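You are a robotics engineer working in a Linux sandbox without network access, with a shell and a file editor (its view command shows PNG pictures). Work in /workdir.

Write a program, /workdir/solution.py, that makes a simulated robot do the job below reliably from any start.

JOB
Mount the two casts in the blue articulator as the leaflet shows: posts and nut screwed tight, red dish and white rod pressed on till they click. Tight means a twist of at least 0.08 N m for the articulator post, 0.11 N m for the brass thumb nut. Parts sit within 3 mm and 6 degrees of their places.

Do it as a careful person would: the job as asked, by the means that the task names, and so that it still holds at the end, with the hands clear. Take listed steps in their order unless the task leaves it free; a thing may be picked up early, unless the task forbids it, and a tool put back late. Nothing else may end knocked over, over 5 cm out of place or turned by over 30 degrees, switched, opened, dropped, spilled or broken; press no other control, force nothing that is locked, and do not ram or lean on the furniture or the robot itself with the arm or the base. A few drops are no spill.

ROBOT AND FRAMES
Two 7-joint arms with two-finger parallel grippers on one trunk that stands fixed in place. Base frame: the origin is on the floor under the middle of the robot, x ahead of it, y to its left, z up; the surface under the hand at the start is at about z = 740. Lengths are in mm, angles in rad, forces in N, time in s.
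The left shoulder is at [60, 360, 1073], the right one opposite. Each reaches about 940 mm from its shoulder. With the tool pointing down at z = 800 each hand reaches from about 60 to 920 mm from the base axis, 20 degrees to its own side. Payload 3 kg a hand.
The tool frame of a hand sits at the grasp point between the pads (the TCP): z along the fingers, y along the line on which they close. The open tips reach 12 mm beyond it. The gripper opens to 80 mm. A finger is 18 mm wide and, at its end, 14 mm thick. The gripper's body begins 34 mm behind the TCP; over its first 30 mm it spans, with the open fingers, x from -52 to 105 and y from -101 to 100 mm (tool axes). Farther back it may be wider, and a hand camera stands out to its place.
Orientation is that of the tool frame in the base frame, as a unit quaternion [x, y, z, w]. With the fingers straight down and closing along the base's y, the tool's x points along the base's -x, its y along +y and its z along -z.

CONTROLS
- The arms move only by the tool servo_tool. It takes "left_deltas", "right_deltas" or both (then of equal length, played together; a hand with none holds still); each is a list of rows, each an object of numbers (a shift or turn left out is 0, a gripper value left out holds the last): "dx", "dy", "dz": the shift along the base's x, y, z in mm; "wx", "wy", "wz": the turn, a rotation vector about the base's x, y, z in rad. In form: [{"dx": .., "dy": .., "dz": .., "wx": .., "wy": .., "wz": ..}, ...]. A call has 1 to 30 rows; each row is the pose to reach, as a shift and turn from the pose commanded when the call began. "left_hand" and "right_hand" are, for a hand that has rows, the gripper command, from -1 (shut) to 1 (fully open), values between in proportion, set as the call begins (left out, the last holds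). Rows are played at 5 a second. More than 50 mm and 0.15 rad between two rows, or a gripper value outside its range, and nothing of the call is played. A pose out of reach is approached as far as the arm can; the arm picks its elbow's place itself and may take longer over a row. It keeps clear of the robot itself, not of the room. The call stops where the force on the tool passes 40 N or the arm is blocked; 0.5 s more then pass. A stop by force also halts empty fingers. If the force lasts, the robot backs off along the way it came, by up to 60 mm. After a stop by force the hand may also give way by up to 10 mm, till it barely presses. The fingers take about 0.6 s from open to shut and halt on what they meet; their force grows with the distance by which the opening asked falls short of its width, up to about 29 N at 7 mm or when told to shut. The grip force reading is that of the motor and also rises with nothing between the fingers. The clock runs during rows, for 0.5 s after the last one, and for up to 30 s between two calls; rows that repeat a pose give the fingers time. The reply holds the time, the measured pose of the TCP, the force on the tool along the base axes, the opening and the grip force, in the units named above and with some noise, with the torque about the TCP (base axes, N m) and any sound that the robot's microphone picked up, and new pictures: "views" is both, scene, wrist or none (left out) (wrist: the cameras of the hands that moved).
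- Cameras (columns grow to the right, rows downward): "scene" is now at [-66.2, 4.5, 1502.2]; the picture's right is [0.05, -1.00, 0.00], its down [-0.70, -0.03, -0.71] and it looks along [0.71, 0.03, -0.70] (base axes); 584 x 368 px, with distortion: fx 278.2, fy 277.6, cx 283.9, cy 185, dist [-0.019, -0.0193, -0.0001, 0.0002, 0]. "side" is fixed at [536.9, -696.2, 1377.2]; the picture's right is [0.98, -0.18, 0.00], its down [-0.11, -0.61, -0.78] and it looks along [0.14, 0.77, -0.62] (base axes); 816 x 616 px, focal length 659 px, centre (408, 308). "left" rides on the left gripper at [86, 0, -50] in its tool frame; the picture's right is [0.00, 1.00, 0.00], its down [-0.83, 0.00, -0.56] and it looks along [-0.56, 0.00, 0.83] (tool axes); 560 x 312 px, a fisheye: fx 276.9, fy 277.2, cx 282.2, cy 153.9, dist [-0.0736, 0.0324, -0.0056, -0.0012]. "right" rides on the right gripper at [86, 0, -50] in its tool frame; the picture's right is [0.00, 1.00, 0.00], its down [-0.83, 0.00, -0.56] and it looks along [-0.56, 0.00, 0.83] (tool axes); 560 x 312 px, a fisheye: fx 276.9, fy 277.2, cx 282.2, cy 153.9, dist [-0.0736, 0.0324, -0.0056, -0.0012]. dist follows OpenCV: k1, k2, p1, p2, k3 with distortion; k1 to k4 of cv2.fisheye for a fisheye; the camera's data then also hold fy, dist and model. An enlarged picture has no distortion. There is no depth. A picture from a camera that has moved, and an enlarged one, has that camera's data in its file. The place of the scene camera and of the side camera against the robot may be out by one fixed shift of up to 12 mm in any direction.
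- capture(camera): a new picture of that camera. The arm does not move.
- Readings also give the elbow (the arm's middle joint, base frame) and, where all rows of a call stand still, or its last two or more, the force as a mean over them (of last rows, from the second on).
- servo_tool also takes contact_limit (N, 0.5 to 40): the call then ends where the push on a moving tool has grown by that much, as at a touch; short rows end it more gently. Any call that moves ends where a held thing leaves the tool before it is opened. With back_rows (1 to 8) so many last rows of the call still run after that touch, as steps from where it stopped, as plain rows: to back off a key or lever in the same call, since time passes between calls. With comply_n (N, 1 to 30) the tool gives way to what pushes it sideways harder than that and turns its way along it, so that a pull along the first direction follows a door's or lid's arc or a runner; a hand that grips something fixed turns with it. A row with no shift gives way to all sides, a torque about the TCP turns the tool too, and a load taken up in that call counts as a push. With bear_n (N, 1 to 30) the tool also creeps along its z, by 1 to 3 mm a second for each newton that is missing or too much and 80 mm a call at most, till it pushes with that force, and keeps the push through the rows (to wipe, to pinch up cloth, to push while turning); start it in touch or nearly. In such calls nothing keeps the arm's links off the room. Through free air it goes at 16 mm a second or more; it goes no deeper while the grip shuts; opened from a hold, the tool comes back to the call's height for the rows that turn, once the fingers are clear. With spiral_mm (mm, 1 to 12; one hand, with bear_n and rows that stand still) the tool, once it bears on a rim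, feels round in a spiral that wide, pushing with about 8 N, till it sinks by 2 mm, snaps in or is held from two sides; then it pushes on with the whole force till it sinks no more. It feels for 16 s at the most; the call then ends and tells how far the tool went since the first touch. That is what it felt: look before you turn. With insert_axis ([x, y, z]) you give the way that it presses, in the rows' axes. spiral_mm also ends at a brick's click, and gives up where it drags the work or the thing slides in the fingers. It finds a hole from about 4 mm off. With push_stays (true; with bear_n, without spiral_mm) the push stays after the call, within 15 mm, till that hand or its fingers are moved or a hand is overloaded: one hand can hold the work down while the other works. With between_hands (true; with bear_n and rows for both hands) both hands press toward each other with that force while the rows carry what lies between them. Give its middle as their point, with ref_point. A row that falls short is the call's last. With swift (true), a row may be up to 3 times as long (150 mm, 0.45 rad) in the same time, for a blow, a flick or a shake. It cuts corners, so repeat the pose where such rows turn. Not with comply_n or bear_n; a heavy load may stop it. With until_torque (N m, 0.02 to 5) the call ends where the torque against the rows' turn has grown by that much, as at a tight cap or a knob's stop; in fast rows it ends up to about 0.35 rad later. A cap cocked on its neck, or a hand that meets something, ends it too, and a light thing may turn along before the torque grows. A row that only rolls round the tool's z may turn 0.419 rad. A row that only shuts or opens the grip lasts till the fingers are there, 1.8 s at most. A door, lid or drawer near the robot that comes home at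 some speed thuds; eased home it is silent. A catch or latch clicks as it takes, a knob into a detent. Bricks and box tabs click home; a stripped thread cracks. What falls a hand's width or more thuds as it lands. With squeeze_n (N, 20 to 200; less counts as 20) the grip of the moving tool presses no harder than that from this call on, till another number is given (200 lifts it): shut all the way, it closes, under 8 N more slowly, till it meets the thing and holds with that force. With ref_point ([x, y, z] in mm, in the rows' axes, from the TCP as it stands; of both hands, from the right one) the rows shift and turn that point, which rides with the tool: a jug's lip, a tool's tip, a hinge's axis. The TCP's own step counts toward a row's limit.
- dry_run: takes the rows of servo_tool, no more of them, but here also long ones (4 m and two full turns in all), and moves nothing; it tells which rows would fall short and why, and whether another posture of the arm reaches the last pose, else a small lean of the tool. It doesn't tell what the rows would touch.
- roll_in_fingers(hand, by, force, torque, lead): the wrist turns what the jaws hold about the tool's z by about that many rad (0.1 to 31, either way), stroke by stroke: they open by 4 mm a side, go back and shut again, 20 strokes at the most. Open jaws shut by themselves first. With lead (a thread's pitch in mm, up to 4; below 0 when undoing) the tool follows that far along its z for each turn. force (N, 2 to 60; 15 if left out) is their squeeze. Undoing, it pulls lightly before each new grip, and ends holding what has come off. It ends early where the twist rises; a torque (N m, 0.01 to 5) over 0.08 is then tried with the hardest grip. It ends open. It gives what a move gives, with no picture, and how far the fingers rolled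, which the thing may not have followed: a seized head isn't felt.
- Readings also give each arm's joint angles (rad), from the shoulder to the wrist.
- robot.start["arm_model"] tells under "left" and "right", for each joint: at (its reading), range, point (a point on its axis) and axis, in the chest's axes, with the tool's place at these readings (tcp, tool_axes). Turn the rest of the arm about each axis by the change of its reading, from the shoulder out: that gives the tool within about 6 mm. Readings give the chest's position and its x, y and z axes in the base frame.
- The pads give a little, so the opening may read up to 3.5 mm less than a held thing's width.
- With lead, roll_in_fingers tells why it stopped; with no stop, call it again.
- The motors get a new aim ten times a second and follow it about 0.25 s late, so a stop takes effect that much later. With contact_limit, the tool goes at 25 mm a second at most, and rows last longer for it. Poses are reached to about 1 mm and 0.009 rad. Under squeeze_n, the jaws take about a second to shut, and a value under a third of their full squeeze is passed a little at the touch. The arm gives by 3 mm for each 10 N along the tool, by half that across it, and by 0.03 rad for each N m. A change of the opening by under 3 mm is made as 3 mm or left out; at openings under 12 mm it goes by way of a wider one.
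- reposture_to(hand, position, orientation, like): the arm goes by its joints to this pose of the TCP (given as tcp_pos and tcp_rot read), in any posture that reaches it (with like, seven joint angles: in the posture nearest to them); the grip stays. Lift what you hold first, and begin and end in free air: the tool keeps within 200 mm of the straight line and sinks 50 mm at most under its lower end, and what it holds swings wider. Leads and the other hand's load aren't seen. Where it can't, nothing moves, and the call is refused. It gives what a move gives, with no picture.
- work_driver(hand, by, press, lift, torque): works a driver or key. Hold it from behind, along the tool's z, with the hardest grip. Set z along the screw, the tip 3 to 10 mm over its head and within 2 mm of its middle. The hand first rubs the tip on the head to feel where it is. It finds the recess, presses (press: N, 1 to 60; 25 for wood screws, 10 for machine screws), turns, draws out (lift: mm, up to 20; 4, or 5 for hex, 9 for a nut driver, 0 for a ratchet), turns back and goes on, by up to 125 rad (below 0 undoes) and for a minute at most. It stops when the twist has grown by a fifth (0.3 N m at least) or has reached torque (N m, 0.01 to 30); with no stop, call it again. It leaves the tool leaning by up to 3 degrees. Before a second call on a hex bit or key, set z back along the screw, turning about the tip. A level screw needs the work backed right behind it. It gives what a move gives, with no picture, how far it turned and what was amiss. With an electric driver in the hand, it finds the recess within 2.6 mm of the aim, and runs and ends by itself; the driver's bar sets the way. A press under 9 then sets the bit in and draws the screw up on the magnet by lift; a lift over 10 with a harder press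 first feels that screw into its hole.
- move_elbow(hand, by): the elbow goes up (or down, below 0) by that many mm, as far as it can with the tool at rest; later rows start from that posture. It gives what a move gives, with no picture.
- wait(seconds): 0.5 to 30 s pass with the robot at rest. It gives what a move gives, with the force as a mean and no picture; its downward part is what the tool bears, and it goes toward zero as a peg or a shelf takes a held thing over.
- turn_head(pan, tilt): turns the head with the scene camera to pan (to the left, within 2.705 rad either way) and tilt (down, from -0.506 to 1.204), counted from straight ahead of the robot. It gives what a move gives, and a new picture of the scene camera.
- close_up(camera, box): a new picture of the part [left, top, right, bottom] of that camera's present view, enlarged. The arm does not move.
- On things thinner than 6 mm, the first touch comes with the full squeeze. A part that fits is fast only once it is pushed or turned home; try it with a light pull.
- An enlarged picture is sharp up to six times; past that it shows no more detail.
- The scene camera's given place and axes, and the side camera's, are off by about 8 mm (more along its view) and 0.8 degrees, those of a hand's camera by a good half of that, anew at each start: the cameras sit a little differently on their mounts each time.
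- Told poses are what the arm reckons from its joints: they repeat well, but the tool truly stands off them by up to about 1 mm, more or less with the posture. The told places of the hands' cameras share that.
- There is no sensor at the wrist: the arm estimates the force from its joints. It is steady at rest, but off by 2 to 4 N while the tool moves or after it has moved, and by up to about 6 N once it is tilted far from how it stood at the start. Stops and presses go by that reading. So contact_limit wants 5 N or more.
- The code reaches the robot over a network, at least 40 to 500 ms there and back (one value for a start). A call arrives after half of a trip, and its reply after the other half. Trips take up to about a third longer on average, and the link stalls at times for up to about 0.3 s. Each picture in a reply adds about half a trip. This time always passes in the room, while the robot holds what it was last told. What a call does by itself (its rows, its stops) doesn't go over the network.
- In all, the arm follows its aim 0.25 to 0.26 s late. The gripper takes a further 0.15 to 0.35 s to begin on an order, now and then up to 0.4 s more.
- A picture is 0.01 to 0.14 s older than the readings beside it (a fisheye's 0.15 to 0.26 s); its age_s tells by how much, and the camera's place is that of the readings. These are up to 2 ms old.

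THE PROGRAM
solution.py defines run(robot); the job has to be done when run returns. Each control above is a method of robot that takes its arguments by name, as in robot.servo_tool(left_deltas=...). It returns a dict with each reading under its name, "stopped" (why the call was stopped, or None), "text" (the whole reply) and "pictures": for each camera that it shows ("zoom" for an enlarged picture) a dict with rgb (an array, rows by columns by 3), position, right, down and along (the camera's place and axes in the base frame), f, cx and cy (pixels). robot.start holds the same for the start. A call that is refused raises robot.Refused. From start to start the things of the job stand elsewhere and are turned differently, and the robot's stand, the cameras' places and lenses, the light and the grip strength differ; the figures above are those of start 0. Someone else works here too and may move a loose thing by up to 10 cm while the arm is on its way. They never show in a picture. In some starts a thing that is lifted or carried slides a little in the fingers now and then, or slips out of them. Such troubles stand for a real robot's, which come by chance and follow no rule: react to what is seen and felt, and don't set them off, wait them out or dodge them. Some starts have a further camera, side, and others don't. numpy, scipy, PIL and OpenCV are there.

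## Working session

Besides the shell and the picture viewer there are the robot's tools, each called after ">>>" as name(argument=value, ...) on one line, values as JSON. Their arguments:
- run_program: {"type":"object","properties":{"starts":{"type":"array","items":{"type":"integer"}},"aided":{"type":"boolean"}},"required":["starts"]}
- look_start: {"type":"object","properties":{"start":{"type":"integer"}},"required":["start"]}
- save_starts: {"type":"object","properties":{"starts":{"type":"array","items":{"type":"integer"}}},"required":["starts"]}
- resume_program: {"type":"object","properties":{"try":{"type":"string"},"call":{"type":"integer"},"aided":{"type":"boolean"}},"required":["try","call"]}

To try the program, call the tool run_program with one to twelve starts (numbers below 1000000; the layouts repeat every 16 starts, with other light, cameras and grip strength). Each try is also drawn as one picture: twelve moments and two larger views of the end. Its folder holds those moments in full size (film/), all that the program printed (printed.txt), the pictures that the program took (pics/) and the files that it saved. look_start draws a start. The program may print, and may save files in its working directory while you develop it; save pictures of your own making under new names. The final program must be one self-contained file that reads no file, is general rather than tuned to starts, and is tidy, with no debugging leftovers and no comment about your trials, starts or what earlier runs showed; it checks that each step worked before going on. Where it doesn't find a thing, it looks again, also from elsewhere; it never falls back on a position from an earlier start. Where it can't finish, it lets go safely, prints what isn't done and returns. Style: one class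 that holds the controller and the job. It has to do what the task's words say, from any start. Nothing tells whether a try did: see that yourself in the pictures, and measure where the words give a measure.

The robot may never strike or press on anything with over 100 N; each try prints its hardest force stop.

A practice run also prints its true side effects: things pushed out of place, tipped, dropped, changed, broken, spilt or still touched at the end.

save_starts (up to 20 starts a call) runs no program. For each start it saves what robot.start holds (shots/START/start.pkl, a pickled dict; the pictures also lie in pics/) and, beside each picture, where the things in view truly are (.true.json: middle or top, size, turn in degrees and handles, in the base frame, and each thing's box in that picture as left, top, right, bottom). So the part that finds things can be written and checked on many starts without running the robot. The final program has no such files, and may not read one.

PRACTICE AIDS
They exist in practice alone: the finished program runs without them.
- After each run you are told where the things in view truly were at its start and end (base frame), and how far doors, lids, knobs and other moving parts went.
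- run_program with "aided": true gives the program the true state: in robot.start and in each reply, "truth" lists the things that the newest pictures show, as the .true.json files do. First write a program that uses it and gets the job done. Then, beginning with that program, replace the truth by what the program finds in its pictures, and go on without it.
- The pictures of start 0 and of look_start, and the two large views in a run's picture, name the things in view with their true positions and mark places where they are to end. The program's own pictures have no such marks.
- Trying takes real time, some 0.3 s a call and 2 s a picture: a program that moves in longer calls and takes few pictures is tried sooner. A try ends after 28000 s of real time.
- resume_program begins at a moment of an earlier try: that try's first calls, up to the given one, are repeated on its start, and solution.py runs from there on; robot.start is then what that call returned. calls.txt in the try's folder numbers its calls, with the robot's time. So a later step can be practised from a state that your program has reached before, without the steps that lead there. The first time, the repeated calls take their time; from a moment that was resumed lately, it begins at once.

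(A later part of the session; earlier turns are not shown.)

```bash
cd /workdir && sed -n 1,430p src/job.py
```

```text
# ---------------------------------------------------------------- the controller and the job

ROW_KEYS = ("dx", "dy", "dz", "wx", "wy", "wz")
SURVEY_ORDER = ("bow", "orange plate", "bite record", "dish", "lower cast", "upper cast", "black plate", "nut",
                "post", "post", "guide pin", "rod", "cast board")
SEEN, SURE = 0.24, 0.36
ATTEMPTS = 12

# Raised where something went otherwise than planned, so that the step is begun anew.
Setback = RuntimeError


def headroom(kind):
    return 55 if kind == "guide pin" else 32


class Mounting:
    """Drives the two arms through the leaflet's steps."""

    def __init__(self, robot):
        self.robot = robot
        self.state = dict(robot.start)
        self.fisheyes = {hand: robot.capture(camera=hand)["pictures"][hand] for hand in SIDES}
        self.lenses = {name: Record(mount=np.eye(4), gain=np.ones(3)) for name in (*SIDES, "scene")}
        self.at_work = set()
        self.load = None
        self.things = []
        self.mounted = {}
        self.fast = set()
        self.clicked = self.frame_is_near = False
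        self.setbacks = Counter()
        self.clutter = np.zeros((0, 3))
        self.area = self.wood = self.table_edge = None
        self.assembly_views = defaultdict(list)

    # ------------------------------------------------------------ what is known

    @property
    def frame(self):
        return self.mounted["frame"]

    def others(self, *left_out):
        left_out += (self.load.part,) if self.load else ()
        return [one for one in self.things if not one.lost and not any(one is other for other in left_out)]

    def world(self, *left_out):
        return surroundings(self.others(*left_out), self.clutter)

    def load_of(self, hand):
        return self.load if self.load and self.load.hand == hand else None

    def load_pose(self):
        return self.tool(self.load.hand) @ self.load.held

    def scenery(self, *left_out):
        return [(MODELS[one.kind], one.pose) for one in self.others(*left_out)]

    def loose(self, kind=None):
        return [one for one in self.things if not one.step and one.kind in GRIPS and kind in (None, one.kind)]

    def seat(self, one):
        """Where a step's part belongs, going by the part that it goes on. One that settles by itself
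        is drawn halfway toward the frame's line, so that the stack stays straight."""
        nominal = seats(self.frame.pose)[one.base]
        off = inv(nominal) @ self.mounted[one.base].pose
        share = 0.5 if one.depth < 6 else 1.0
        return nominal @ pose((*share * off[:2, 3], 0)) @ spin(share * heading(off)) @ one.place

    def shift(self, part, where):
        """Gives a mounted part a new pose, and takes along all that is on it."""
        moved, part.pose = where @ inv(part.pose), where
        for name, other in self.mounted.items():
            if name != "frame" and STEP_NAMED[name].base == part.step:
                self.shift(other, moved @ other.pose)

    def unmount(self, one):
        """Takes a step for undone, and all that build on it."""
        self.mounted.pop(one.name).step = None
        self.fast.discard(one.name)
        for other in STEPS:
            if other.base == one.name and other.name in self.mounted:
                self.mounted[other.name].lost = True
                self.unmount(other)

    def undone(self):
        return [one for one in STEPS if one.name not in (self.fast if one.twist or one.click else self.mounted)]

    # ------------------------------------------------------------ moving

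    def note(self, reply):
        self.state.update(reply)
        self.clicked |= any(line.startswith("heard") and "snap" in line for line in reply["text"].splitlines())
        return reply

    def tool(self, hand):
        return pose(self.state[hand + "_tcp_pos"], Rotation.from_quat(self.state[hand + "_tcp_rot"]).as_matrix())

    def opening(self, hand):
        return self.state[hand + "_gripper_width"]

    def play(self, hand, poses, **options):
        """Sends the tool through the poses. Returns why it stopped early, or None."""
        base = self.tool(hand)
        for first in range(0, len(poses), 30):
            chunk = poses[first:first + 30]
            moves = [np.r_[p[:3, 3] - base[:3, 3], rotvec(p @ inv(base))] for p in chunk]
            rows = [dict(zip(ROW_KEYS, move.tolist())) for move in moves]
            stopped = self.note(self.robot.servo_tool(**{hand + "_deltas": rows}, **options))["stopped"]
            if stopped:
                break
            base = chunk[-1]
        if self.load_of(hand) and (self.opening(hand) < self.load.width - 2.5 or "left the tool" in (stopped or "")):
            self.catch_up()
        return stopped

    def catch_up(self):
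        """The held part has slipped: gives it up for lost, or finds how it hangs in the fingers now."""
        load, part = self.load, self.load.part
        part.pose, self.load = self.load_pose(), None
        self.play(load.hand, [self.tool(load.hand)] * 6)
        if self.opening(load.hand) < 3:
            part.lost = True
            raise Setback(f"the {part.kind} slipped out of the fingers")
        self.load, load.width = load, self.opening(load.hand)
        self.weigh_up()
        raise Setback(f"the {part.kind} slid in the fingers")

    def glide(self, hand, *goals, pace=35, **options):
        poses = [self.tool(hand)]
        for goal in goals:
            leg = stations(hand, poses[-1], goal, pace)
            poses += leg[:-1] + [goal] * (2 if len(leg) > 2 else 1)
        return self.play(hand, poses[1:] + poses[-1:] * (len(leg) <= 2), **options)

    def miss(self, hand, goal):
        """How far the tool is off a pose, counting a degree as a millimetre."""
        tool = self.tool(hand)
        return max(norm(tool[:3, 3] - goal[:3, 3]), norm(rotvec(tool @ inv(goal))) / DEG)

    def travel(self, hand, goal, opening=None, alone=True):
        """Moves through free air, clear of all known things. To be alone, it parks the other hand first."""
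        other, world, load = OTHER[hand], self.world(), self.load_of(hand)
        if other in self.at_work and alone:
            self.park(other)
        if other in self.at_work:
            held = [carry(self.load_pose(), MODELS[self.load.kind].coarse)] if self.load_of(other) else []
            world.points = np.concatenate([world.points, hand_cloud(self.tool(other), self.opening(other)), *held])
        self.at_work.add(hand)
        joints = self.state[hand + "_joint angles"]
        if max(abs(joints[0]), abs(joints[2])) > 1.8:
            self.untangle(hand)
        options = {} if opening is None else {hand + "_hand": float(opening / 40 - 1)}
        stops = route(world, hand, self.tool(hand), goal, max(self.opening(hand), opening or 0), load)
        stopped = self.glide(hand, *stops, pace=25 if load else 38, **options)
        if not stopped and self.miss(hand, goal) > 2:
            stopped = self.glide(hand, goal)
        if stopped or self.miss(hand, goal) > 4:
            self.untangle(hand)
            raise Setback(f"the {hand} arm didn't get there ({stopped or 'out of reach'})")

    def untangle(self, hand):
        """Rises, and takes an easy posture there."""
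        tool = self.tool(hand)
        self.glide(hand, raised(tool, max(TABLE + 300 - tool[2, 3], 0)))
        self.reposture(hand, within_reach(hand, pose((max(tool[0, 3], 620), tool[1, 3], TABLE + 330)) @ DOWN))

    def reposture(self, hand, tool):
        place, turn = tool[:3, 3].tolist(), Rotation.from_matrix(tool[:3, :3]).as_quat().tolist()
        self.note(self.robot.reposture_to(hand=hand, position=place, orientation=turn, like=EASY_JOINTS))

    def park(self, hand):
        self.travel(hand, parking(hand), alone=False)
        self.at_work.discard(hand)

    def creep(self, hand, goal, limit=7.0):
        """Moves straight and ever more slowly to a pose, and stops at a touch. Returns how far it stayed short."""
        start = self.tool(hand)
        length = norm(goal[:3, 3] - start[:3, 3])
        left = [0.0, 0.0]
        while left[0] < length:
            left.insert(0, left[0] + np.clip(0.25 * left[0], 1.3, 5))
        turn = rotvec(start @ inv(goal))
        way = [nudge(goal, np.r_[start[:3, 3] - goal[:3, 3], turn] * rest / max(length, 1e-3)) for rest in left[1:]]
        self.play(hand, way, contact_limit=limit)
        return float((goal[:3, 3] - self.tool(hand)[:3, 3]) @ unit(goal[:3, 3] - start[:3, 3]))

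    def set_fingers(self, hand, width):
        self.play(hand, [self.tool(hand)], **{hand + "_hand": float(np.clip(width / 40 - 1, -1, 1))})

    # ------------------------------------------------------------ looking

    def shoot(self, hand, point, radius):
        """An enlarged picture of what lies within a radius of a point."""
        lens = self.lenses[hand]
        local = carry(inv(self.tool(hand) @ CAMERA @ lens.mount), point)
        half = np.clip(radius * norm(local) / local[2] ** 2, 0.17, 0.75)
        box = fisheye_box(self.fisheyes[hand], local[:2] / local[2], half)
        view = make_view(self.robot.close_up(camera=hand, box=box)["pictures"]["zoom"], lens, self.opening(hand))
        view.carried = [(MODELS[self.load.kind], self.load_pose())] if self.load else []
        return view

    def look(self, hand, part, radius, earlier=(), toward=None, slope=30):
        """Takes a picture of a part from a free place that sees it well, and otherwise than the earlier views."""
        here = self.tool(hand)
        tool = plan_look(hand, part, radius, earlier, [here, here if toward is None else toward], slope,
                         self.world(), self.scenery(part), self.load)
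        if tool is None:
            raise Setback(f"found no place to look at the {part.kind} from")
        self.travel(hand, tool)
        return self.shoot(hand, middle_of(part), radius)

    def nearer_hand(self, part):
        return min(SIDES, key=lambda hand: norm(part.pose[:3, 3] - shoulder(hand)) - 60 * (hand in self.at_work))

    def find_frame(self):
        """The frame's rough place, from the head's camera."""
        area = np.array([(300, -700), (1200, 700)])
        for pan, tilt in ((0, 0.78), (0.5, 0.78), (-0.5, 0.78), (0, 1.0)):
            height, width = self.note(self.robot.turn_head(pan=pan, tilt=tilt))["pictures"]["scene"]["rgb"].shape[:2]
            box = [int(v) for v in (0.25 * width, 0.25 * height, 0.75 * width, 0.75 * height)]
            view = make_view(self.robot.close_up(camera="scene", box=box)["pictures"]["zoom"], self.lenses["scene"])
            found = find("frame", [view], area, [])
            if found and found.score > 0.15:
                return found.pose
        raise Setback("the blue frame isn't in sight")

    def sweep(self, hand, middle):
        """Pictures from above of one side of the table."""
        views = []
        for aside in (420, 290, 160, 30):
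            point = np.array([middle[0] - 50, middle[1] + aside * SIDES[hand], TABLE])
            self.travel(hand, within_reach(hand, vantage(point, 340, 0, 10)))
            views.append(self.shoot(hand, point, 225))
        return views

    def survey(self):
        """Finds the frame, calibrates the hand cameras on it, and finds the other things."""
        for hand in SIDES:
            self.reposture(hand, parking(hand))
        where = self.find_frame()
        views = []
        for hand in SIDES:
            fingers = []
            for width in (30, 80):
                self.set_fingers(hand, width)
                fingers.append(self.shoot(hand, self.tool(hand)[:3, 3], width / 2 + 18))
            self.lenses[hand].gain = white_balance(fingers[-1])
            above = self.sweep(hand, where[:3, 3])
            found = find("frame", above, square(where[:3, 3], 150), [])
            if not found or found.score < 0.1:
                raise Setback("the blue frame isn't where it seemed to be")
            around = []
            for azimuth, slope in ((25, 35), (-35, 50), (-70, 20), (-130, 25)):
                point = found.pose[:3, 3] + 15 * UP
                self.travel(hand, within_reach(hand, vantage(point, 300, azimuth * SIDES[hand], slope)))
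                around.append(self.shoot(hand, point, 135))
            where, score = calibrate(self.lenses[hand], found.pose, around + above[2:], fingers)
            if score < 0.35:
                raise Setback(f"the {hand} camera couldn't be calibrated")
            views += above + around[:2]
        self.take_stock(where, views)

    def take_stock(self, frame, views):
        self.things = [thing("frame", pose((*frame[:2, 3], TABLE)) @ spin(heading(frame)))]
        self.things[0].step, self.mounted["frame"] = "frame", self.things[0]
        self.area = np.array([frame[:2, 3] - (300, 600), frame[:2, 3] + (260, 600)])
        for kind in SURVEY_ORDER:
            found = find_any_way(kind, views, self.area + [(20, 80), (-60, -80)], self.scenery())
            if kind not in BOARDS or found.score > 0.2:
                self.things.append(thing(kind, found.pose if found.score else frame))
                self.things[-1].lost = kind not in BOARDS and found.score < SEEN
        pin = self.loose("guide pin")[0]
        if not pin.lost and lean(pin.pose) < 10:
            holder = pose((*pin.pose[:2, 3], TABLE + 8))
            starts = [holder @ spin(yaw) @ inv(pose(PIN_HOLDER)) for yaw in range(0, 360, 6)]
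            self.things.append(thing("parts board", best_fit("parts board", starts, views, self.scenery()).pose))
        self.wood, covered = bare_table(views, self.area)
        self.table_edge = self.area[0, 0] + GRID * np.median(self.wood[self.wood.any(1)].argmax(1))
        covered &= ~footprints(self.others(), self.area, covered.shape, 12)
        self.clutter = clutter_points(views, covered, self.area, frame[0, 3] + 125)
        self.wood |= footprints(self.others(), self.area, covered.shape, 10)
        world = self.world()
        for part in self.loose():
            part.pose = settled(part.kind, part.pose, world)

    def spot(self, part, views, area):
        """The best fit of a part in an area, however it lies: on the table or on the articulator."""
        scenery, kinds = self.scenery(part), [part.kind] + ["fallen pin"] * (part.kind == "guide pin")
        area = np.maximum(area, [(self.table_edge - 40, -np.inf), (self.table_edge + 40, -np.inf)])
        fits = [find_any_way(kind, views, area, scenery, (0, 8), 0.42) for kind in kinds]
        around = square(self.frame.pose[:3, 3], 105)
        around = np.array([np.maximum(area[0], around[0]), np.minimum(area[1], around[1])])
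        if part is not self.frame and likeliest(fits).score < 0.42 and (around[1] - around[0]).min() > 40:
            broad = [one for one in self.mounted.values() if one.kind not in SLENDER]
            top = max(one.pose[2, 3] + MODELS[one.kind].high[2] for one in broad)
            floors = np.arange(14, top - TABLE + 6, 8)
            fits += [find_any_way(kind, views, around, scenery, floors, 0.42) for kind in kinds]
        return likeliest(fits)

    def measure(self, part, views):
        """Fits a loose part anew to views of its place. It has to be there in the last of them, too."""
        scenery, model = self.scenery(part), MODELS[part.kind]
        area = square(middle_of(part), model.radius + 20)
        best = likeliest([judged(part.kind, part.pose, views, scenery, (6, 4, 2.5, 1.5), leeway_of(5, 4, 8, 10)),
                          find(part.kind, views, area, scenery)])
        if best.score < 0.33:
            best = likeliest([best, self.spot(part, views, area)])
        last = judged(part.kind, best.pose, views[-1:], scenery, (1.5,), leeway_of(1, 1, 1, 1))
        if best.score < SEEN or last.score < 0.55 * best.score:
            part.lost = True
            raise Setback(f"the {part.kind} isn't where it was")
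        part.pose = settled(part.kind, best.pose, self.world(part))

    def inspect(self, part):
        """Measures a loose part anew from close by."""
        hand, views = self.nearer_hand(part), []
        for _ in range(3):
            views.append(self.look(hand, part, MODELS[part.kind].radius + 45, views))
        self.notice_moves(self.shoot(hand, middle_of(part), 200))
        self.measure(part, views)

    def notice_moves(self, view):
        """Looks for any loose part whose place a view shows empty."""
        for part in self.loose():
            before, shown = part.pose, next(tints(MODELS[part.kind], part.pose, view, self.scenery(part)))
            if len(shown) > 70 and shown.mean() < 0.07:
                self.search(part)
                if norm(part.pose[:3, 3] - before[:3, 3]) > 10:
                    raise Setback(f"the {part.kind} has been moved")

    def search(self, part):
        """Looks for a part that isn't where it was: first around that place, then all over the table."""
        part.lost = True
        middle = middle_of(part)
        middle[0] = max(middle[0], self.table_edge + 100)
        around = thing("dish", pose((*middle[:2], TABLE + 25)))
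        hand, views = self.nearer_hand(around), []
        for _ in range(3):
            views.append(self.look(hand, around, 190, views, slope=15))
        found = self.spot(part, views, square(middle, 210))
        if found.score < SURE:
            for hand in SIDES:
                views += self.sweep(hand, self.area.mean(0))
            for _ in range(3):
                views.append(self.look(self.nearer_hand(self.frame), self.frame, 130, views[11:], slope=50))
            found = likeliest([found, self.spot(part, views, self.area)])
        if found.score < SEEN - 0.06:
            raise Setback(f"the {part.kind} isn't in sight")
        part.pose, part.lost = settled(part.kind, found.pose, self.world()), False

    def follow_frame(self, views):
        """Fits the frame anew and takes all that is on it along. Returns how far it moved, or None if it is gone."""
        scenery = self.scenery(self.frame)
        found = judged("frame", self.frame.pose, views, scenery, (8, 4, 2, 1.5), leeway_of(8, 0.7, 0.1, 5))
        if found.score < SEEN - 0.04:
            return None
        ends = [(-70, 0, 0), (70, 0, 0)]
        before = carry(self.frame.pose, ends)
        self.shift(self.frame, pose(found.pose[:3, 3]) @ spin(heading(found.pose)))
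        return np.linalg.norm(carry(self.frame.pose, ends) - before, axis=1).max()

    def refit(self, part, views):
        """Fits a mounted part anew, close to where it was. Says whether it was seen there."""
        found = judged(part.kind, part.pose, views, self.scenery(part), (3, 2, 1.5, 1), leeway_of(1.5, 0.7, 0.5, 2))
        if found.score > 0.15:
            self.shift(part, found.pose)
        return found.score > 0.15

    def view_assembly(self, hand, part, views=(), count=2):
        """Fresh views of a mounted part, to which the frame is fitted."""
        views = list(views)
        while len(views) < count:
            views.append(self.look(hand, part, 110, views, slope=45))
        if self.follow_frame(views) is None:
            if count < 4:
                return self.view_assembly(hand, self.frame, views, 4)
            self.find_frame_again()
        self.assembly_views[hand] = views
        return views

    def find_frame_again(self):
        before = self.frame.pose
        try:
            self.search(self.frame)
        finally:
            found, self.frame.pose, self.frame.lost = self.frame.pose, before, False
        self.shift(self.frame, found)
        self.frame_is_near = "red dish" in self.mounted
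        raise Setback("the frame has moved")

    # ------------------------------------------------------------ handling

    def reach_for(self, plan, planner):
        """Looks at a plan's part from close by, and has it planned again for that hand. Ends over the part."""
        part, hand, model = plan.part, plan.hand, MODELS[plan.part.kind]
        views = []
        for _ in range(3):
            over = part.pose @ plan.grasp @ pose((0, plan.aside, -STAND_OFF))
            if not views:
                views.append(self.look(hand, part, model.radius + 35, [Record(eye=(over @ CAMERA)[:3, 3])], over))
                self.notice_moves(self.shoot(hand, middle_of(part), 200))
            self.travel(hand, over, plan.opening)
            views.append(self.shoot(hand, middle_of(part), model.radius + 20))
            self.measure(part, views)
            plan = planner(hand, self.tool(hand))
            if not plan:
                raise Setback("found no way to take it")
            if self.miss(hand, part.pose @ plan.grasp @ pose((0, plan.aside, -STAND_OFF))) < 9:
                return plan
        raise Setback(f"couldn't make out how the {part.kind} lies")

    def take(self, plan):
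        """From over a part: goes down, pinches it and checks the grip."""
        hand, part = plan.hand, plan.part
        tool = part.pose @ plan.grasp @ pose((0, plan.aside, 0))
        self.glide(hand, tool @ pose((0, 0, -STAND_OFF)), **{hand + "_hand": float(plan.opening / 40 - 1)})
        short = self.creep(hand, tool)
        if short < 3.5:
            if self.state["stopped"]:
                self.glide(hand, self.tool(hand) @ pose((0, 0, -1)))
            elif self.miss(hand, tool) > 0.6:
                self.glide(hand, tool)
            self.set_fingers(hand, 0)
        if short >= 3.5 or not -4.5 < self.opening(hand) - plan.width < 3.5:
            part.failed.append(tool)
            self.set_fingers(hand, plan.opening)
            self.glide(hand, tool @ pose((0, 0, -STAND_OFF)), pace=10)
            raise Setback(f"the fingers didn't get hold of the {part.kind}")
        held = inv(self.tool(hand)) @ pose(tool[:3, 1] * plan.aside) @ part.pose
        self.load = Record(part=part, kind=part.kind, held=held, width=self.opening(hand), hand=hand,
```

```bash
cd /workdir && sed -n 430,849p src/job.py
```

```text
        self.load = Record(part=part, kind=part.kind, held=held, width=self.opening(hand), hand=hand,
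                           origin=part.pose, tried=[])

    def lift(self, hand):
        """Draws the held part off its peg or out of its holder."""
        where = self.load.part.pose
        way = (where[:3, 2] if lean(where) < 8 else UP) * headroom(self.load.kind)
        self.glide(hand, pose(way) @ self.tool(hand), pace=7)

    def weigh_up(self, view=None):
        """Fits the held part to a view; it may have slid or turned between the pads."""
        load, tool, model = self.load, self.tool(self.load.hand), MODELS[self.load.kind]
        view = view or self.shoot(load.hand, carry(self.load_pose(), model.middle), model.radius + 30)
        view.carried, scenery = [], self.scenery(*self.loose())
        pivot = tool @ pose((0, 0, 2.5))
        down = unit(tool[:3, 1] * tool[2, 1] - UP)

        def rated(start, reaches, leeway):
            where, edges = fit(model, start, [view], scenery, reaches, leeway, pivot)
            return Record(pose=where, score=edges * (1 + agreement(model, where, [view], scenery)) / 2)

        best = kept = rated(self.load_pose(), (2.5, 1.5, 1), np.r_[1, 0.7, 1, DEG, DEG, DEG])
        slides = [(slide, 0) for slide in (0, 8, 16, 24, 32)]
        slides += [(slide, turn) for slide in (0, 8) for turn in (14, -14, 28, -28, 45, -45)]
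        for slide, turn in slides:
            if turn == 0 or best.score < 0.26:
                start = pose(slide * down) @ pivot @ pitch(turn) @ inv(pivot) @ self.load_pose()
                slid = rated(start, (9, 6, 4, 2.5, 1.5, 1), np.r_[4, 0.7, 4, 1.5 * DEG, 8 * DEG, 2 * DEG])
                x, _, z = carry(inv(pivot) @ slid.pose, model.skin).T
                between_pads = np.maximum(np.abs(x), np.abs(z)).min() < 8
                if between_pads and slid.score > max(1.12 * best.score + 0.02, kept.score + 0.14, 0.3):
                    best = slid
        if best.score > 0.1:
            load.held = inv(tool) @ best.pose
        view.carried = [(model, self.load_pose())]

    def release(self, hand, back=STAND_OFF):
        """Opens the fingers a little and backs off along them."""
        self.set_fingers(hand, min(self.opening(hand) + 10, 80))
        self.glide(hand, self.tool(hand) @ pose((0, 0, -back)), pace=9)

    def let_go(self):
        load = self.load
        load.part.pose, self.load = self.load_pose(), None
        self.release(load.hand)

    def set_down(self, rest):
        """Puts the held part down on the table or a board."""
        hand = self.load.hand
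        self.load.tried.append(rest)
        self.travel(hand, raised(rest @ inv(self.load.held), headroom(self.load.kind)))
        self.weigh_up()
        self.glide(hand, raised(rest @ inv(self.load.held), headroom(self.load.kind) - 6), pace=8)
        self.creep(hand, raised(rest @ inv(self.load.held), -2.5), 5.5)
        self.let_go()

    def spots_for(self, part, world, hands, ghosts=()):
        room = flat_room(self.wood, self.area, self.others(part) + list(ghosts))
        return free_spots(room, self.area, world, part.kind, hands)

    def relay(self, part):
        """Moves a part to a free spot from which it can be taken well to its seat. Says whether it could."""
        one = next(one for one in STEPS if one.kind == part.kind and one.name not in self.mounted)
        later = self.rehearsal(one, part)
        after = surroundings(self.others(part) + [ghost for ghost in later if ghost.step], self.clutter)
        first = plan_relay(part, seats(self.frame.pose)[one.name], self.world(), after,
                           surroundings(later, self.clutter), self.spots_for(part, after, SIDES, later + [part]))
        if first:
            plan = self.reach_for(first, lambda hand, near:
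                                  plan_carry(part, first.goals, self.world(), after, (hand,), near=near))
            self.take(plan)
            self.lift(plan.hand)
            self.set_down(plan.goal)
            part.pose = first.rest
        return bool(first)

    def hand_over(self, one, part):
        """Turns a step's toppled part upright by passing it from hand to hand. Returns the taker's plan, or None."""
        def planner(hands, near=None):
            return plan_handover(part, alike(one.kind, self.seat(one)), self.world(), self.world(part), hands, near)

        plan = planner(tuple(SIDES)) if lean(part.pose) > 45 and part.passed < 3 else None
        if plan:
            plan = self.reach_for(plan, lambda hand, near: planner((hand,), near))
            self.take(plan)
            part.passed += 1
            self.lift(plan.hand)
            self.travel(plan.hand, plan.goal @ inv(self.load.held))
            ready = plan.goal @ plan.then.grasp @ pose((0, 0, -APART))
            self.travel(plan.then.hand, ready, plan.then.opening, alone=False)
            self.weigh_up()
            part.pose = self.load_pose()
            self.take(plan.then)
            self.release(plan.hand, APART)
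            self.park(plan.hand)
            self.view_assembly(plan.then.hand, self.mounted[one.base])
        return plan and plan.then

    def carry_off(self, part):
        """Takes a part however it can be taken, and puts it on a free spot. Says whether it could."""
        plan = plan_lift(part, self.world())
        if plan:
            plan = self.reach_for(plan, lambda hand, near: plan_lift(part, self.world(), (hand,), near))
            self.take(plan)
            self.lift(plan.hand)
            self.free_hand(back=False)
        return bool(plan)

    def shove(self, part):
        """Pushes a part out of a tight place with the tips of the shut fingers. Says whether it could."""
        table = ndimage.binary_fill_holes(self.wood | footprints(self.others(), self.area, self.wood.shape, 14))
        plan = plan_shove(part, self.world(), self.world(part), ndimage.binary_erosion(table, iterations=8), self.area)
        if plan:
            self.travel(plan.hand, plan.start @ pose((0, 0, -STAND_OFF)), 0)
            self.assembly_views.clear()
            part.lost = True
            if self.creep(plan.hand, plan.start) < 3:
                self.creep(plan.hand, plan.end, 6)
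                self.glide(plan.hand, pose(3 * unit(plan.start[:3, 3] - plan.end[:3, 3])) @ self.tool(plan.hand))
            self.glide(plan.hand, self.tool(plan.hand) @ pose((0, 0, -STAND_OFF)), pace=9)
        return bool(plan)

    def make_way(self, part):
        """For a part that no hand can bring to its seat: gets it to a better place, or else a neighbour away."""
        def distance(other):
            return norm(middle_of(other) - middle_of(part))

        if plan_lift(part, self.world()) and (self.relay(part) or self.carry_off(part)):
            return True
        movable = [other for other in sorted(self.loose(), key=distance)
                   if other is not part and distance(other) < 160 and plan_lift(other, self.world())]
        return (any(plan_lift(part, self.world(other)) and self.relay(other) for other in movable)
                or self.shove(part) or any(self.relay(other) for other in movable))

    def rehearsal(self, one, part):
        """The other things as they will stand when it is a step's turn."""
        places, things = seats(self.frame.pose), self.others(part)
        for earlier in STEPS[:STEPS.index(one)]:
            if earlier.name not in self.mounted:
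                taken = next((other for other in things if other.kind == earlier.kind and not other.step), None)
                ghost = thing(earlier.kind, places[earlier.name])
                ghost.step = earlier.name
                things = [other for other in things if other is not taken] + [ghost]
        return things

    # ------------------------------------------------------------ the steps

    def draw_frame_near(self):
        """Slides the frame toward the robot by its front peg, till the screws are within reach from above."""
        if self.frame.lost:
            self.find_frame_again()
        assembly = self.mounted.values()
        taken = footprints(self.others(*assembly), self.area, self.wood.shape, 5)
        room = ndimage.binary_erosion(self.wood, iterations=6) & ~taken
        distance = plan_pull(self.frame.pose, self.world(*assembly), room, self.area)

        def planner(hands, near=None):
            goal = self.frame.pose @ pose((-distance, 0, 0))
            return plan_carry(self.frame, [goal], self.world(), self.world(*assembly), hands, near=near)

        plan = distance > 15 and planner(tuple(SIDES))
        if plan:
            plan = self.reach_for(plan, lambda hand, near: planner((hand,), near))
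            self.take(plan)
            self.load = None
            self.glide(plan.hand, pose(plan.goal[:3, 3] - self.frame.pose[:3, 3]) @ self.tool(plan.hand), pace=5)
            self.release(plan.hand)
            self.shift(self.frame, plan.goal)
            self.view_assembly(plan.hand, self.frame)
        self.frame_is_near = True

    def plan_step(self, one, part=None, hand=None, near=None):
        goals, hands = alike(one.kind, self.seat(one)), (hand,) if hand else tuple(SIDES)
        plans = [plan_carry(each, goals, self.world(), self.world(each), hands, near=near)
                 for each in ([part] if part else self.loose(one.kind))]
        return min(filter(None, plans), key=lambda plan: plan.cost, default=None)

    def aim(self, one, plan):
        """Hovers over the seat, and measures both it and the held part. Returns the tool pose that seats it."""
        hand, model, base = plan.hand, MODELS[one.kind], self.mounted[one.base]
        turn = spin(heading(inv(self.seat(one)) @ plan.goal))
        for attempt in range(3):
            goal = self.seat(one) @ turn @ inv(self.load.held)
            if attempt == 0 or self.miss(hand, raised(goal, one.depth + HOVER)) > 25:
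                self.travel(hand, raised(goal, one.depth + HOVER + 20))
            self.creep(hand, raised(goal, one.depth + HOVER), 8)
            bottom, top = self.seat(one)[:3, 3] + one.depth * UP, self.tool(hand)[:3, 3]
            view = self.shoot(hand, (bottom + top) / 2, max(model.radius, norm(top - bottom) / 2, 50) + 25)
            self.weigh_up(view)
            moved = self.follow_frame([view])
            if attempt == 0 and (moved or 0) > 3:
                self.view_assembly(hand, base)
                continue
            views = self.assembly_views[hand] + [view]
            self.follow_frame(views)
            if base is not self.frame:
                self.refit(base, views)
            better = self.seat(one) @ turn @ inv(self.load.held)
            if norm(better[:3, 3] - goal[:3, 3]) < 6 and norm(rotvec(better @ inv(goal))) < 4 * DEG:
                return better
            if np.isinf(strain(hand, better) + hazard(self.world(), hand, raised(better, 1), self.load.width + 9)):
                raise Setback(f"the {one.name} has turned too far in the fingers")
        raise Setback(f"couldn't line the {one.name} up with its place")

    def insert(self, one, hand, goal):
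        """Lowers the held part into its seat, feeling for it if it stops on the rim. Says whether it has engaged."""
        def height():
            return self.tool(hand)[2, 3] - goal[2, 3]

        hover = raised(goal, one.depth + HOVER / 2)
        for _ in range(2):
            if self.miss(hand, hover) > 0.4:
                self.glide(hand, hover, pace=8)
        self.assembly_views.clear()
        first = max(one.proud - 20, 0) - 2
        self.creep(hand, raised(goal, first), 6)
        for _ in range(2):
            if height() > one.proud:
                self.play(hand, [self.tool(hand)] * 3, bear_n=8, spiral_mm=3.5, insert_axis=[0, 0, -1])
                self.creep(hand, raised(self.tool(hand), min(first - height(), -1)), 5.5)
        if 0 < first and height() <= one.proud:
            self.creep(hand, raised(self.tool(hand), -1 - height()), 5.5)
        return height() <= one.proud

    def push(self, hand, depth, force):
        """Aims so many mm straight down against a part, and eases off again. Says whether the push reached a force."""
        start = self.tool(hand)
        stopped = self.play(hand, [raised(start, -z) for z in np.linspace(0, depth, 31)[1:]], contact_limit=force)
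        if not stopped:
            self.glide(hand, raised(self.tool(hand), depth + self.tool(hand)[2, 3] - start[2, 3]), pace=3)
        return bool(stopped)

    def straighten(self, one, hand):
        """With the guide pin held in its bush, brings the bow's nose back over the middle of the dish."""
        across = self.frame.pose[:3, 1]
        off = (seats(self.frame.pose)[one.name] - self.seat(one))[:3, 3] @ across
        if abs(off) > 0.8:
            self.glide(hand, pose(across * np.clip(1.2 * off, -3.5, 3.5) + UP) @ self.tool(hand), pace=1)

    def fetch(self, one):
        """Gets a step's part into a hand that can put it on its seat. Returns that hand's plan."""
        plan = self.plan_step(one)
        if not plan:
            for part in self.loose(one.kind):
                self.inspect(part)
            plan = self.plan_step(one)
        if not plan:
            for part in self.loose(one.kind):
                plan = plan or self.hand_over(one, part)
            if plan:
                return plan
            if any(self.make_way(part) for part in self.loose(one.kind)):
                raise Setback("a part had to be moved first")
            for part in self.loose(one.kind):
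                part.lost = True
            raise Setback("found no way to take it")
        if not self.assembly_views[plan.hand]:
            if one.base == "frame":
                self.view_assembly(plan.hand, self.frame)
            else:
                self.check(STEP_NAMED[one.base], plan.hand)
        plan = self.reach_for(plan, lambda hand, near: self.plan_step(one, plan.part, hand, near))
        self.take(plan)
        self.lift(plan.hand)
        return plan

    def place(self, one):
        """Takes a step's part and puts it on its seat."""
        for part in self.loose():
            if part.lost:
                self.search(part)
        for part in self.loose(one.kind):
            if self.sits(one, part.pose):
                return self.mount(one, part, self.nearer_hand(part))
        plan = self.fetch(one)
        self.clicked = False
        for _ in range(3):
            goal = self.aim(one, plan)
            if self.insert(one, plan.hand, goal) or one.depth < 6:
                break
            self.glide(plan.hand, raised(goal, one.depth + HOVER), pace=6)
            self.view_assembly(plan.hand, self.mounted[one.base])
        else:
            raise Setback(f"the {one.name} didn't go on")
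        if one.click and not self.clicked:
            self.push(plan.hand, self.tool(plan.hand)[2, 3] - goal[2, 3] + 10, 29)
        if one.click and self.clicked:
            self.fast.add(one.name)
        if one.kind == "guide pin" and self.tool(plan.hand)[2, 3] < goal[2, 3] + 6:
            self.straighten(one, plan.hand)
        self.let_go()
        if one.kind == "guide pin":
            plan.part.pose = self.seat(one)
        self.mount(one, plan.part, plan.hand, [self.shoot(plan.hand, middle_of(plan.part), 110)])

    def mount(self, one, part, hand, views=()):
        part.step, self.mounted[one.name] = one.name, part
        self.check(one, hand, views)

    def sits(self, one, where):
        """Whether a step's part at this pose is in its place, or engaged there if it is still to be made fast."""
        off, middle = inv(self.seat(one)) @ where, MODELS[one.kind].middle * UP
        highest = one.proud if (one.twist or one.click) and one.name not in self.fast else 2.8
        return (norm((carry(off, middle) - middle)[:2]) < 2.9 and -4 < off[2, 3] < highest
                and lean(off) < 5.5 and abs(askew(one.kind, off)) < 5)

    def check(self, one, hand, views=()):
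        """Looks whether a step's part sits in its place, and again if in doubt. Returns how high over it."""
        part = self.mounted[one.name]
        for count in (2, 4):
            views = self.view_assembly(hand, part, views, count)
            if one.base == "bow":
                self.refit(self.mounted["bow"], views)
            found = likeliest(judged(part.kind, start, views, self.scenery(part), (5, 3, 2, 1.5), leeway_of(4, 3, 4, 6))
                              for start in (part.pose, self.seat(one)))
            if found.score > 0.15 and self.sits(one, found.pose):
                off = inv(self.seat(one)) @ found.pose
                part.pose = found.pose @ spin(askew(one.kind, off) - heading(off))
                return off[2, 3]
        part.pose, part.lost = found.pose, found.score < SEEN
        self.unmount(one)
        raise Setback(f"the {one.name} doesn't sit in its place")

    def screw(self, one):
        """Turns a step's part down from straight above till it is tight."""
        part = self.mounted[one.name]
        hand = plan_screwing(one.kind, self.seat(one), self.world(part))[1]
        if not self.assembly_views[hand]:
            self.check(one, hand)
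        height, width = SCREW_GRIP[one.kind]
        seat = self.seat(one)[:3, 3]
        proud = np.clip(part.pose[2, 3] - seat[2], 0, 6)
        tool = upright_tool(hand, np.r_[(seat + middle_of(part))[:2] / 2, seat[2] + height + proud])
        self.travel(hand, raised(tool, STAND_OFF), width + 12)
        self.assembly_views.clear()
        tight = 0
        if self.creep(hand, tool) < 3:
            if self.miss(hand, tool) > 0.5:
                self.glide(hand, tool)
            for _ in range(7):
                reply = self.note(self.robot.roll_in_fingers(hand=hand, by=25, force=20, torque=one.twist, lead=1))
                tight += "rose to the torque" in reply["text"]
                if tight == 2 or reply["stopped"] and "rose to the torque" not in reply["text"]:
                    break
        self.set_fingers(hand, width + 12)
        self.glide(hand, raised(self.tool(hand), STAND_OFF), pace=9)
        if self.check(one, hand) > 2.5 or tight < 2:
            raise Setback(f"the {one.name} isn't tight")
        self.fast.add(one.name)

    def press(self, one):
        """Presses a step's part home with the tips of the shut fingers."""
        part = self.mounted[one.name]
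        top = carry(part.pose, (0, 0, MODELS[one.kind].high[2])) + 12 * UP
        world = nearby(self.world(part), top, 200)
        ways = [(hand, upright_tool(hand, top, roll)) for hand in SIDES for roll in range(-120, 121, 30)]
        hand, tool = min(ways, key=lambda way: strain(*way) + hazard(world, *way, 0))
        self.travel(hand, raised(tool, 20), 0)
        self.assembly_views.clear()
        self.clicked = firm = False
        for force in (26, 33):
            if not self.clicked:
                self.creep(hand, raised(tool, -7))
                firm = self.push(hand, 36, force)
                self.glide(hand, raised(tool, 6), pace=4)
        self.glide(hand, raised(tool, STAND_OFF), pace=9)
        home = self.check(one, hand) < 1.2 and firm
        if not self.clicked and not home:
            raise Setback(f"the {one.name} hasn't clicked")
        self.fast.add(one.name)

    def carry_out(self, one):
        if not self.frame_is_near:
            self.draw_frame_near()
        if one.name not in self.mounted:
            self.place(one)
        if one.twist and one.name not in self.fast:
            self.screw(one)
        if one.click and one.name not in self.fast:
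            self.press(one)

    def free_hand(self, back=True):
        """Puts down whatever is held: in its seat if it has slid there, else back where it was or on a free spot."""
        load, world = self.load, self.world()
        if load and any(one.kind == load.kind and self.sits(one, self.load_pose()) for one in self.undone()[:1]):
            self.let_go()
        elif load:
            if clearance(world, load.hand, self.tool(load.hand), load.width, load) < 8:
                self.lift(load.hand)
            places = [load.origin] if back and load.origin[2, 3] < TABLE + 15 else []
            spots = self.spots_for(load.part, world, [load.hand])
            self.set_down(plan_rest(load, self.tool(load.hand), world, spots, places))

    def attempt(self, name, action):
        """Tries to do something. Says whether it came to its end."""
        try:
            self.free_hand()
            action()
            return True
        except (Setback, self.robot.Refused, ValueError, cv2.error) as trouble:
            print(f"{name}: {trouble}")
            self.setbacks[name] += 1
            self.assembly_views.clear()
            return False

    def persist(self, name, action):
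        return any(self.attempt(name, action) for _ in range(ATTEMPTS))

    def run(self):
        if self.persist("survey", self.survey):
            while self.undone() and self.setbacks[self.undone()[0].name] < ATTEMPTS:
                one = self.undone()[0]
                self.attempt(one.name, lambda: self.carry_out(one))
        self.persist("hands", lambda: [self.park(hand) for hand in list(self.at_work)])
        left = ", ".join(one.name for one in self.undone())
        print(f"Not done: {left}." if left else "The casts are mounted.")


def run(robot):
    Mounting(robot).run()
```

```bash
cd /workdir && cat src/arm.py; cat dev.py; cat pm.py; ls runs/031_start95/pics | tail -5
```

```text
# ---------------------------------------------------------------- the robot's build

SIDES = {"left": 1, "right": -1}
OTHER = {"left": "right", "right": "left"}
SHOULDER = np.array([60.0, 360.0, 1073.0])
UPPER_ARM, FOREARM, WRIST_OFFSET, WRIST_TO_TCP, FOREARM_DIP = 326.6, 392.8, 88.0, 207.0, 12.1 * DEG
STRETCH = 700.0
EASY_JOINTS = [0.0, 0.3, 0.0, 1.9, 0.0, 0.9, 0.0]
DOWN = pose(turn=np.diag([-1.0, 1.0, -1.0]))
CAMERA = pose((86.2, 0, -50.4)) @ pitch(-34.2) @ spin(90)


def shoulder(hand):
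    return SHOULDER * (1, SIDES[hand], 1)


def posture(hand, tools):
    """For tool poses: the wrist's place from the shoulder, its bend, and the hand's roll from mid-range."""
    axis = tools[..., :3, 2]
    flange = tools[..., :3, 3] - WRIST_TO_TCP * axis - shoulder(hand)
    level_out = np.cross(axis, unit(np.cross(UP, flange)))
    out = unit(level_out)
    for _ in range(3):
        wrist = flange - WRIST_OFFSET * out
        span = np.linalg.norm(wrist, axis=-1, keepdims=True)
        cosine = (span ** 2 + FOREARM ** 2 - UPPER_ARM ** 2) / (2 * span * FOREARM)
        dip = np.arccos(np.clip(cosine, -1, 1)) + FOREARM_DIP
        line = wrist / span
        forearm = line * np.cos(dip) - unit(UP - line * line[..., 2:]) * np.sin(dip)
        across = forearm - axis * dot(forearm, axis)[..., None]
        out = unit(across + level_out * np.maximum(0.35 - dot(across, level_out), 0)[..., None])
    bend = np.arctan2(dot(across, out), dot(forearm, axis)) / DEG
    ahead = -tools[..., :3, 0]
    roll = np.arctan2(dot(np.cross(ahead, out), axis), dot(ahead, out)) / DEG
    return wrist, bend, wrap(roll + 45 * SIDES[hand])


def strain(hand, tools):
    """The cost of the arm's posture at tool poses; infinite where it has none."""
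    wrist, bend, roll = posture(hand, tools)
    span = np.linalg.norm(wrist, axis=-1)
    cost = (np.maximum(span - 650, 0) / 25) ** 2 + (np.maximum(480 - span, 0) / 40) ** 2
    cost = cost + (np.maximum(np.abs(roll) - 100, 0) / 40) ** 2 + (np.maximum(np.abs(bend - 65) - 60, 0) / 15) ** 2
    return np.where((span < STRETCH + 5) & (span > 380) & (np.abs(roll) < 152) & (np.abs(bend - 65) < 85), cost, np.inf)


def within_reach(hand, tool):
    """The tool pose, drawn toward the shoulder as far as it is out of easy reach."""
    for _ in range(3):
        excess = max(norm(posture(hand, tool)[0]) - STRETCH + 15, 0)
        tool = pose(unit((shoulder(hand) - tool[:3, 3]) * (1, 1, 0)) * excess) @ tool
    return tool


def stations(hand, start, goal, pace):
    """Tool poses from start to goal, turning the way round that the hand's roll allows."""
    ends = []
    for tool in (start, goal):
        tilt = swing(-UP, tool[:3, 2])
        arm = tool[:3, 3] - shoulder(hand)
        rough = np.arctan2(arm[1], arm[0]) / DEG + posture(hand, tool)[2] - 45 * SIDES[hand]
        yaw = rough + wrap(heading(pose(turn=-tilt) @ tool @ DOWN) - rough)
        ends.append(np.r_[tool[:3, 3], tilt[:2], yaw * DEG])
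    way = ends[1] - ends[0]
    count = int(max(norm(way[:3]) / pace, norm(way[3:]) / 0.09)) + 1
    mixed = ends[0] + way * np.arange(1, count + 1)[:, None] / count
    return [pose(m[:3], (m[3], m[4], 0)) @ spin(m[5] / DEG) @ DOWN for m in mixed]


def hand_boxes(opening):
    """Boxes (low corner, high corner) that hold the hand and all it passes through as it moves along its z."""
    half = opening / 2
    finger = np.array([[(-9, half, -34), (9, half + wide, tip)] for wide, tip in ((15, 12), (21, -8), (26, -21))])
    body = [[(back, -wide, -250), (front, wide, end)] for back, front, wide, end in (
        (-22, 22, 102.5, -32.5), (-26, 26, 102.5, -68), (-32, 32, 55, -58), (-54, 0, 19, -45),
        (75, 111, 16, -47), (0, 80, 12, -65), (-36, 36, 89, -102), (-47, 47, 40, -100))]
    return np.r_[finger, np.sort(finger * (1, -1, 1), axis=1), body]


def hand_cloud(tool, opening):
    """Points that fill a hand, for the other one to keep clear of."""
    grids = [np.meshgrid(*(np.linspace(a, b, int((b - a) / (5 if n < 6 else 14)) + 2) for a, b in box.T))
             for n, box in enumerate(np.maximum(hand_boxes(opening), -170))]
    return carry(tool, np.concatenate([np.stack(grid, -1).reshape(-1, 3) for grid in grids]))


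def finger_solids():
    """The finger on the tool's +y side, with its pad at y = 0."""
    sections = ((-34, 11, 26), (-10, 5, 17), (-7, 0, 15), (10, 0, 14.5))
    rings = [level(oblong(18, far - near, 0, 0, (near + far) / 2), z) for z, near, far in sections]
    return [(np.array(rings), "black")]


def finger_lines(opening):
    """Samples (place, direction) of the crisp edges of both fingers, in the tool's axes."""
    ends = np.array([[(9.15, 9.49, -4.35), (9.15, 9.49, 6.65)], [(9.15, 14.43, -4.35), (9.15, 14.43, 6.65)],
                     [(9.15, 2, 9.52), (9.15, 8.5, 9.52)], [(-7.45, 2, -6.13), (-7.45, 7, -6.13)],
                     [(-6, 8.06, -6.13), (8, 8.06, -6.13)]]) + (0, opening / 2, 0)
    ends = np.r_[ends, ends * (1, -1, 1)]
    way = ends[:, 1:] - ends[:, :1]
    places = ends[:, :1] + way * np.linspace(0, 1, 10)[:, None]
    return places.reshape(-1, 3), np.repeat(unit(way[:, 0]), 10, axis=0)


FINGER = build(finger_solids(), cell=1.0)
PALM = build([(prism(oblong(44, 202), -100, -34), "white")], spacing=6, cell=2.0)
# dev tracing
import time as _t, pickle as _p, traceback as _tb, re as _re, builtins as _b, sys as _sys
_L=open('log.txt','w'); _M=[None]; _V=[]
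def _log(*a):
    m=_M[0]; _b.print('%6.0f'%(m.state['time'] if m else 0),*a,file=_L,flush=True)
def print(*a): _log('PRINT',*a)
def _f(p):
    return '(%.1f %.1f %.1f|y%.1f l%.1f)'%(*p[:3,3],heading(p),lean(p))
def _tl(p): return '(%.1f %.1f %.1f|y%.0f t%.1f)'%(*p[:3,3],heading(p@DOWN),tilts(p))
class _Robot:
    def __init__(s,r): s._r=r; s.start=r.start; s.Refused=r.Refused; s.n=0
    def __getattr__(s,k):
        f=getattr(s._r,k)
        def g(**a):
            r=f(**a); s.n+=1
            x=[l for l in r['text'].split('\n') if l and not _re.match(r'(time|left_|right_|chest|head |stops so far|picture|zoom|scene|left|right|side)',l)]
            if (r['stopped'] or x) and k not in('close_up','capture','turn_head'):
                h=a.get('hand') or ('left' if 'left_deltas' in a else 'right')
                _log('   #%d'%s.n,k[:5],{q:v for q,v in a.items() if 'deltas' not in q and q!='hand'},np.round(r[h+'_tcp_pos'],1),'F',np.round(r[h+'_ft_force']),'w',r[h+'_gripper_width'],'|',' / '.join(x)[:260])
            return r
        return g
_NAMES={'post':'post','black plate':'black','dish':'dish','lower cast':'lower','bite record':'bite','upper cast':'upper cast','orange plate':'orange','bow':'bow','nut':'nut','rod':'rod','guide pin':'pin','frame':'frame'}
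def _truth(m,kind): return [np.round(t.get('centre',0)).tolist() for t in (lambda x:x['things'] if isinstance(x,dict) else x)(m.state.get('truth') or []) if _NAMES[kind] in t['name']]
_drop=Record(rng=None,p=0,done=set(),armed=None)
_p0=Mounting.play; _a0=Mounting.aim
def _aim(s,one,plan):
    if _drop.p and one.name not in _drop.done:
        _drop.done.add(one.name); u,f,g=_drop.rng.random(3)
        if u<_drop.p: _drop.armed=f if g<0.6 else 0.7+0.3*f
    return _a0(s,one,plan)
def _play(s,hand,poses,**o):
    if _drop.armed is not None and s.load and len(poses)>4:
        k=max(int(_drop.armed*len(poses)),1); _drop.armed=None; _p0(s,hand,poses[:k]); load,s.load=s.load,None
        _log('DROP',load.kind,_tl(s.tool(hand)))
        _p0(s,hand,(poses[k:]+[poses[-1]]*4)[:4],**{hand+'_hand':min((load.width+8)/40-1,1)}); _p0(s,hand,[s.tool(hand)],**{hand+'_hand':-1}); s.load=load; s.catch_up()
    return _p0(s,hand,poses,**o)
Mounting.aim=_aim; Mounting.play=_play
_j0=judged; _fit0=fit
def judged(kind,start,views,*a,**k):
    r=_j0(kind,start,views,*a,**k); c=_sys._getframe(1).f_code.co_name
    if c=='<genexpr>': c=_sys._getframe(2).f_code.co_name
    if c!='best_fit':
        d=inv(start)@r.pose; _log('     fit',c,kind,len(views),'%.2f/%.2f'%(r.edges,r.score),_f(r.pose),'d',d[:3,3].round(1))
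        for v in views: getattr(v,'drawn',{})[kind]=r.pose
    return r
def fit(model,start,views,*a,**k):
    r=_fit0(model,start,views,*a,**k)
    if 0:
        T=_M[0].tool(_M[0].load.hand); d=inv(T)@r[0]@inv(start)@T; _log('     held %.2f'%r[1],d[:3,3].round(1),(rotvec(d)/DEG).round(1)); views[0].drawn[_M[0].load.kind]=r[0]
    return r
def _wrap(name):
    f=getattr(Mounting,name)
    def g(s,*a,**k):
        arg=' '.join(getattr(x,'name',None) or getattr(x,'kind',None) or (x if isinstance(x,str) else '') for x in a)
        if name=='take': p=a[0]; arg=f'{p.part.kind} {p.hand} cost{getattr(p,"cost",0):.1f} {_tl(p.part.pose@p.grasp)} -> {_tl(getattr(p,"goal",p.part.pose)@p.grasp)} open{p.opening:.0f} aside{p.aside}'
        if name not in('shoot','creep','check','carry_out','weigh_up'): _log('#%d'%s.robot.n,name,arg)
        if name=='carry_out' and not s.load: _save(s)
        h0=s.load.held if name=='weigh_up' else None
        r=f(s,*a,**k)
        if name=='weigh_up': d=s.load.held@inv(h0); _log('     held',d[:3,3].round(1),(rotvec(d)/DEG).round(1)); _V[-1].drawn[s.load.kind]=s.load_pose()
        if name=='shoot': r.n=s.robot.n; r.drawn={}; _V.append(Record(**{**r.__dict__,'rgb':None,'cache':{},'carried':[]}))
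        if name=='take': _log('     width',s.load.width)
        if name=='creep': _log('     creep short %.1f'%r,_tl(s.tool(a[0])))
        if name=='insert': _log('     insert',r,(s.tool(a[1])[:3,3]-a[2][:3,3]).round(1))
        if name=='check': _log('     CHECK',a[0].name,_f(inv(s.seat(a[0]))@s.mounted[a[0].name].pose),'nominal',_f(inv(seats(s.frame.pose)[a[0].name])@s.mounted[a[0].name].pose))
        if name=='search': _log('     FOUND',_f(a[0].pose),'mid',carry(a[0].pose,MODELS[a[0].kind].middle).round(),_truth(s,a[0].kind))
        if name=='take_stock': _log(*[f'{t.kind}{"LOST"*bool(t.lost)}{_f(t.pose)}' for t in s.things])
        return r
    setattr(Mounting,name,g)
for _n in 'inspect shove carry_off hand_over make_way catch_up weigh_up carry_out survey take_stock search take set_down relay draw_frame_near insert place check screw press shoot creep untangle'.split(): _wrap(_n)
def _save(m):
    d={k:v for k,v in m.__dict__.items() if k not in('robot','assembly_views','state','survey','draw_frame_near')}
    _p.dump(d,open('state_%d.pkl'%m.robot.n,'wb'))
def run(robot):
    import os; t=_t.time(); R=_Robot(robot)
    if robot.start['time']>5:
        f,n=open('/workdir/resume.txt').read().split(); m=Mounting.__new__(Mounting); m.__dict__.update(_p.load(open(f'/workdir/runs/{f}/state_{n}.pkl','rb')))
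        [t.__dict__.setdefault('passed',0) for t in m.things]; m.robot=R; m.state=dict(robot.start); m.assembly_views=defaultdict(list); m.__dict__.setdefault('table_edge',522); m.survey=lambda:None; m.note(R.wait(seconds=0.5))
        _b.print(f,n,file=_L)
    else: m=Mounting(R)
    _M[0]=m
    if robot.start.get('truth') is not None: _drop.p=float(open('/workdir/drops.txt').read()); _drop.rng=np.random.default_rng(int(abs(sum(robot.start['left_tcp_pos']))*10)+int(os.getcwd().split('/')[-1][:3]))
    try: m.run()
    except Exception: _log(_tb.format_exc()); _b.print('CRASH',_tb.format_exc()[-300:])
    _log('real %.0f s, cpu %.0f s'%(_t.time()-t,_t.process_time()))
    _p.dump(dict(views=_V,things=m.things),open('views.pkl','wb'))
    _b.print([l for l in open('log.txt') if 'PRINT' in l][-1][:60])
# python pm.py RUN START n.. : montage of plain-run pictures by call number (file number = call number - off)
import sys,glob,json
from PIL import Image,ImageDraw
from mont import mont
d='/workdir/runs/%03d_start%s'%(int(sys.argv[1]),sys.argv[2])
calls=[int(l.split()[0]) for l in open(d+'/calls.txt') if 'close_up' in l]
files=sorted(glob.glob(d+'/pics/*_zoom.png'),key=lambda f:int(f.split('/')[-1].split('_')[0]))
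F=dict(zip(calls,files)); ims=[]
for a in sys.argv[3:]:
    x=list(map(int,a.split('-')))
    for n in range(x[0],x[-1]+1):
        if n in F:
            im=Image.open(F[n]).convert('RGB'); ImageDraw.Draw(im).text((4,4),str(n),fill=(255,255,0)); ims.append(im); print(n,json.load(open(F[n][:-3]+'json'))['position'],end=' ')
n=len(ims); cols=n if n<=3 else 2 if n==4 else 3 if n<=9 else 4
mont('/workdir/m.png',ims,cols,min(1,1200/560/cols))
569_zoom.png
571_zoom.json
571_zoom.png
572_zoom.json
572_zoom.png
```

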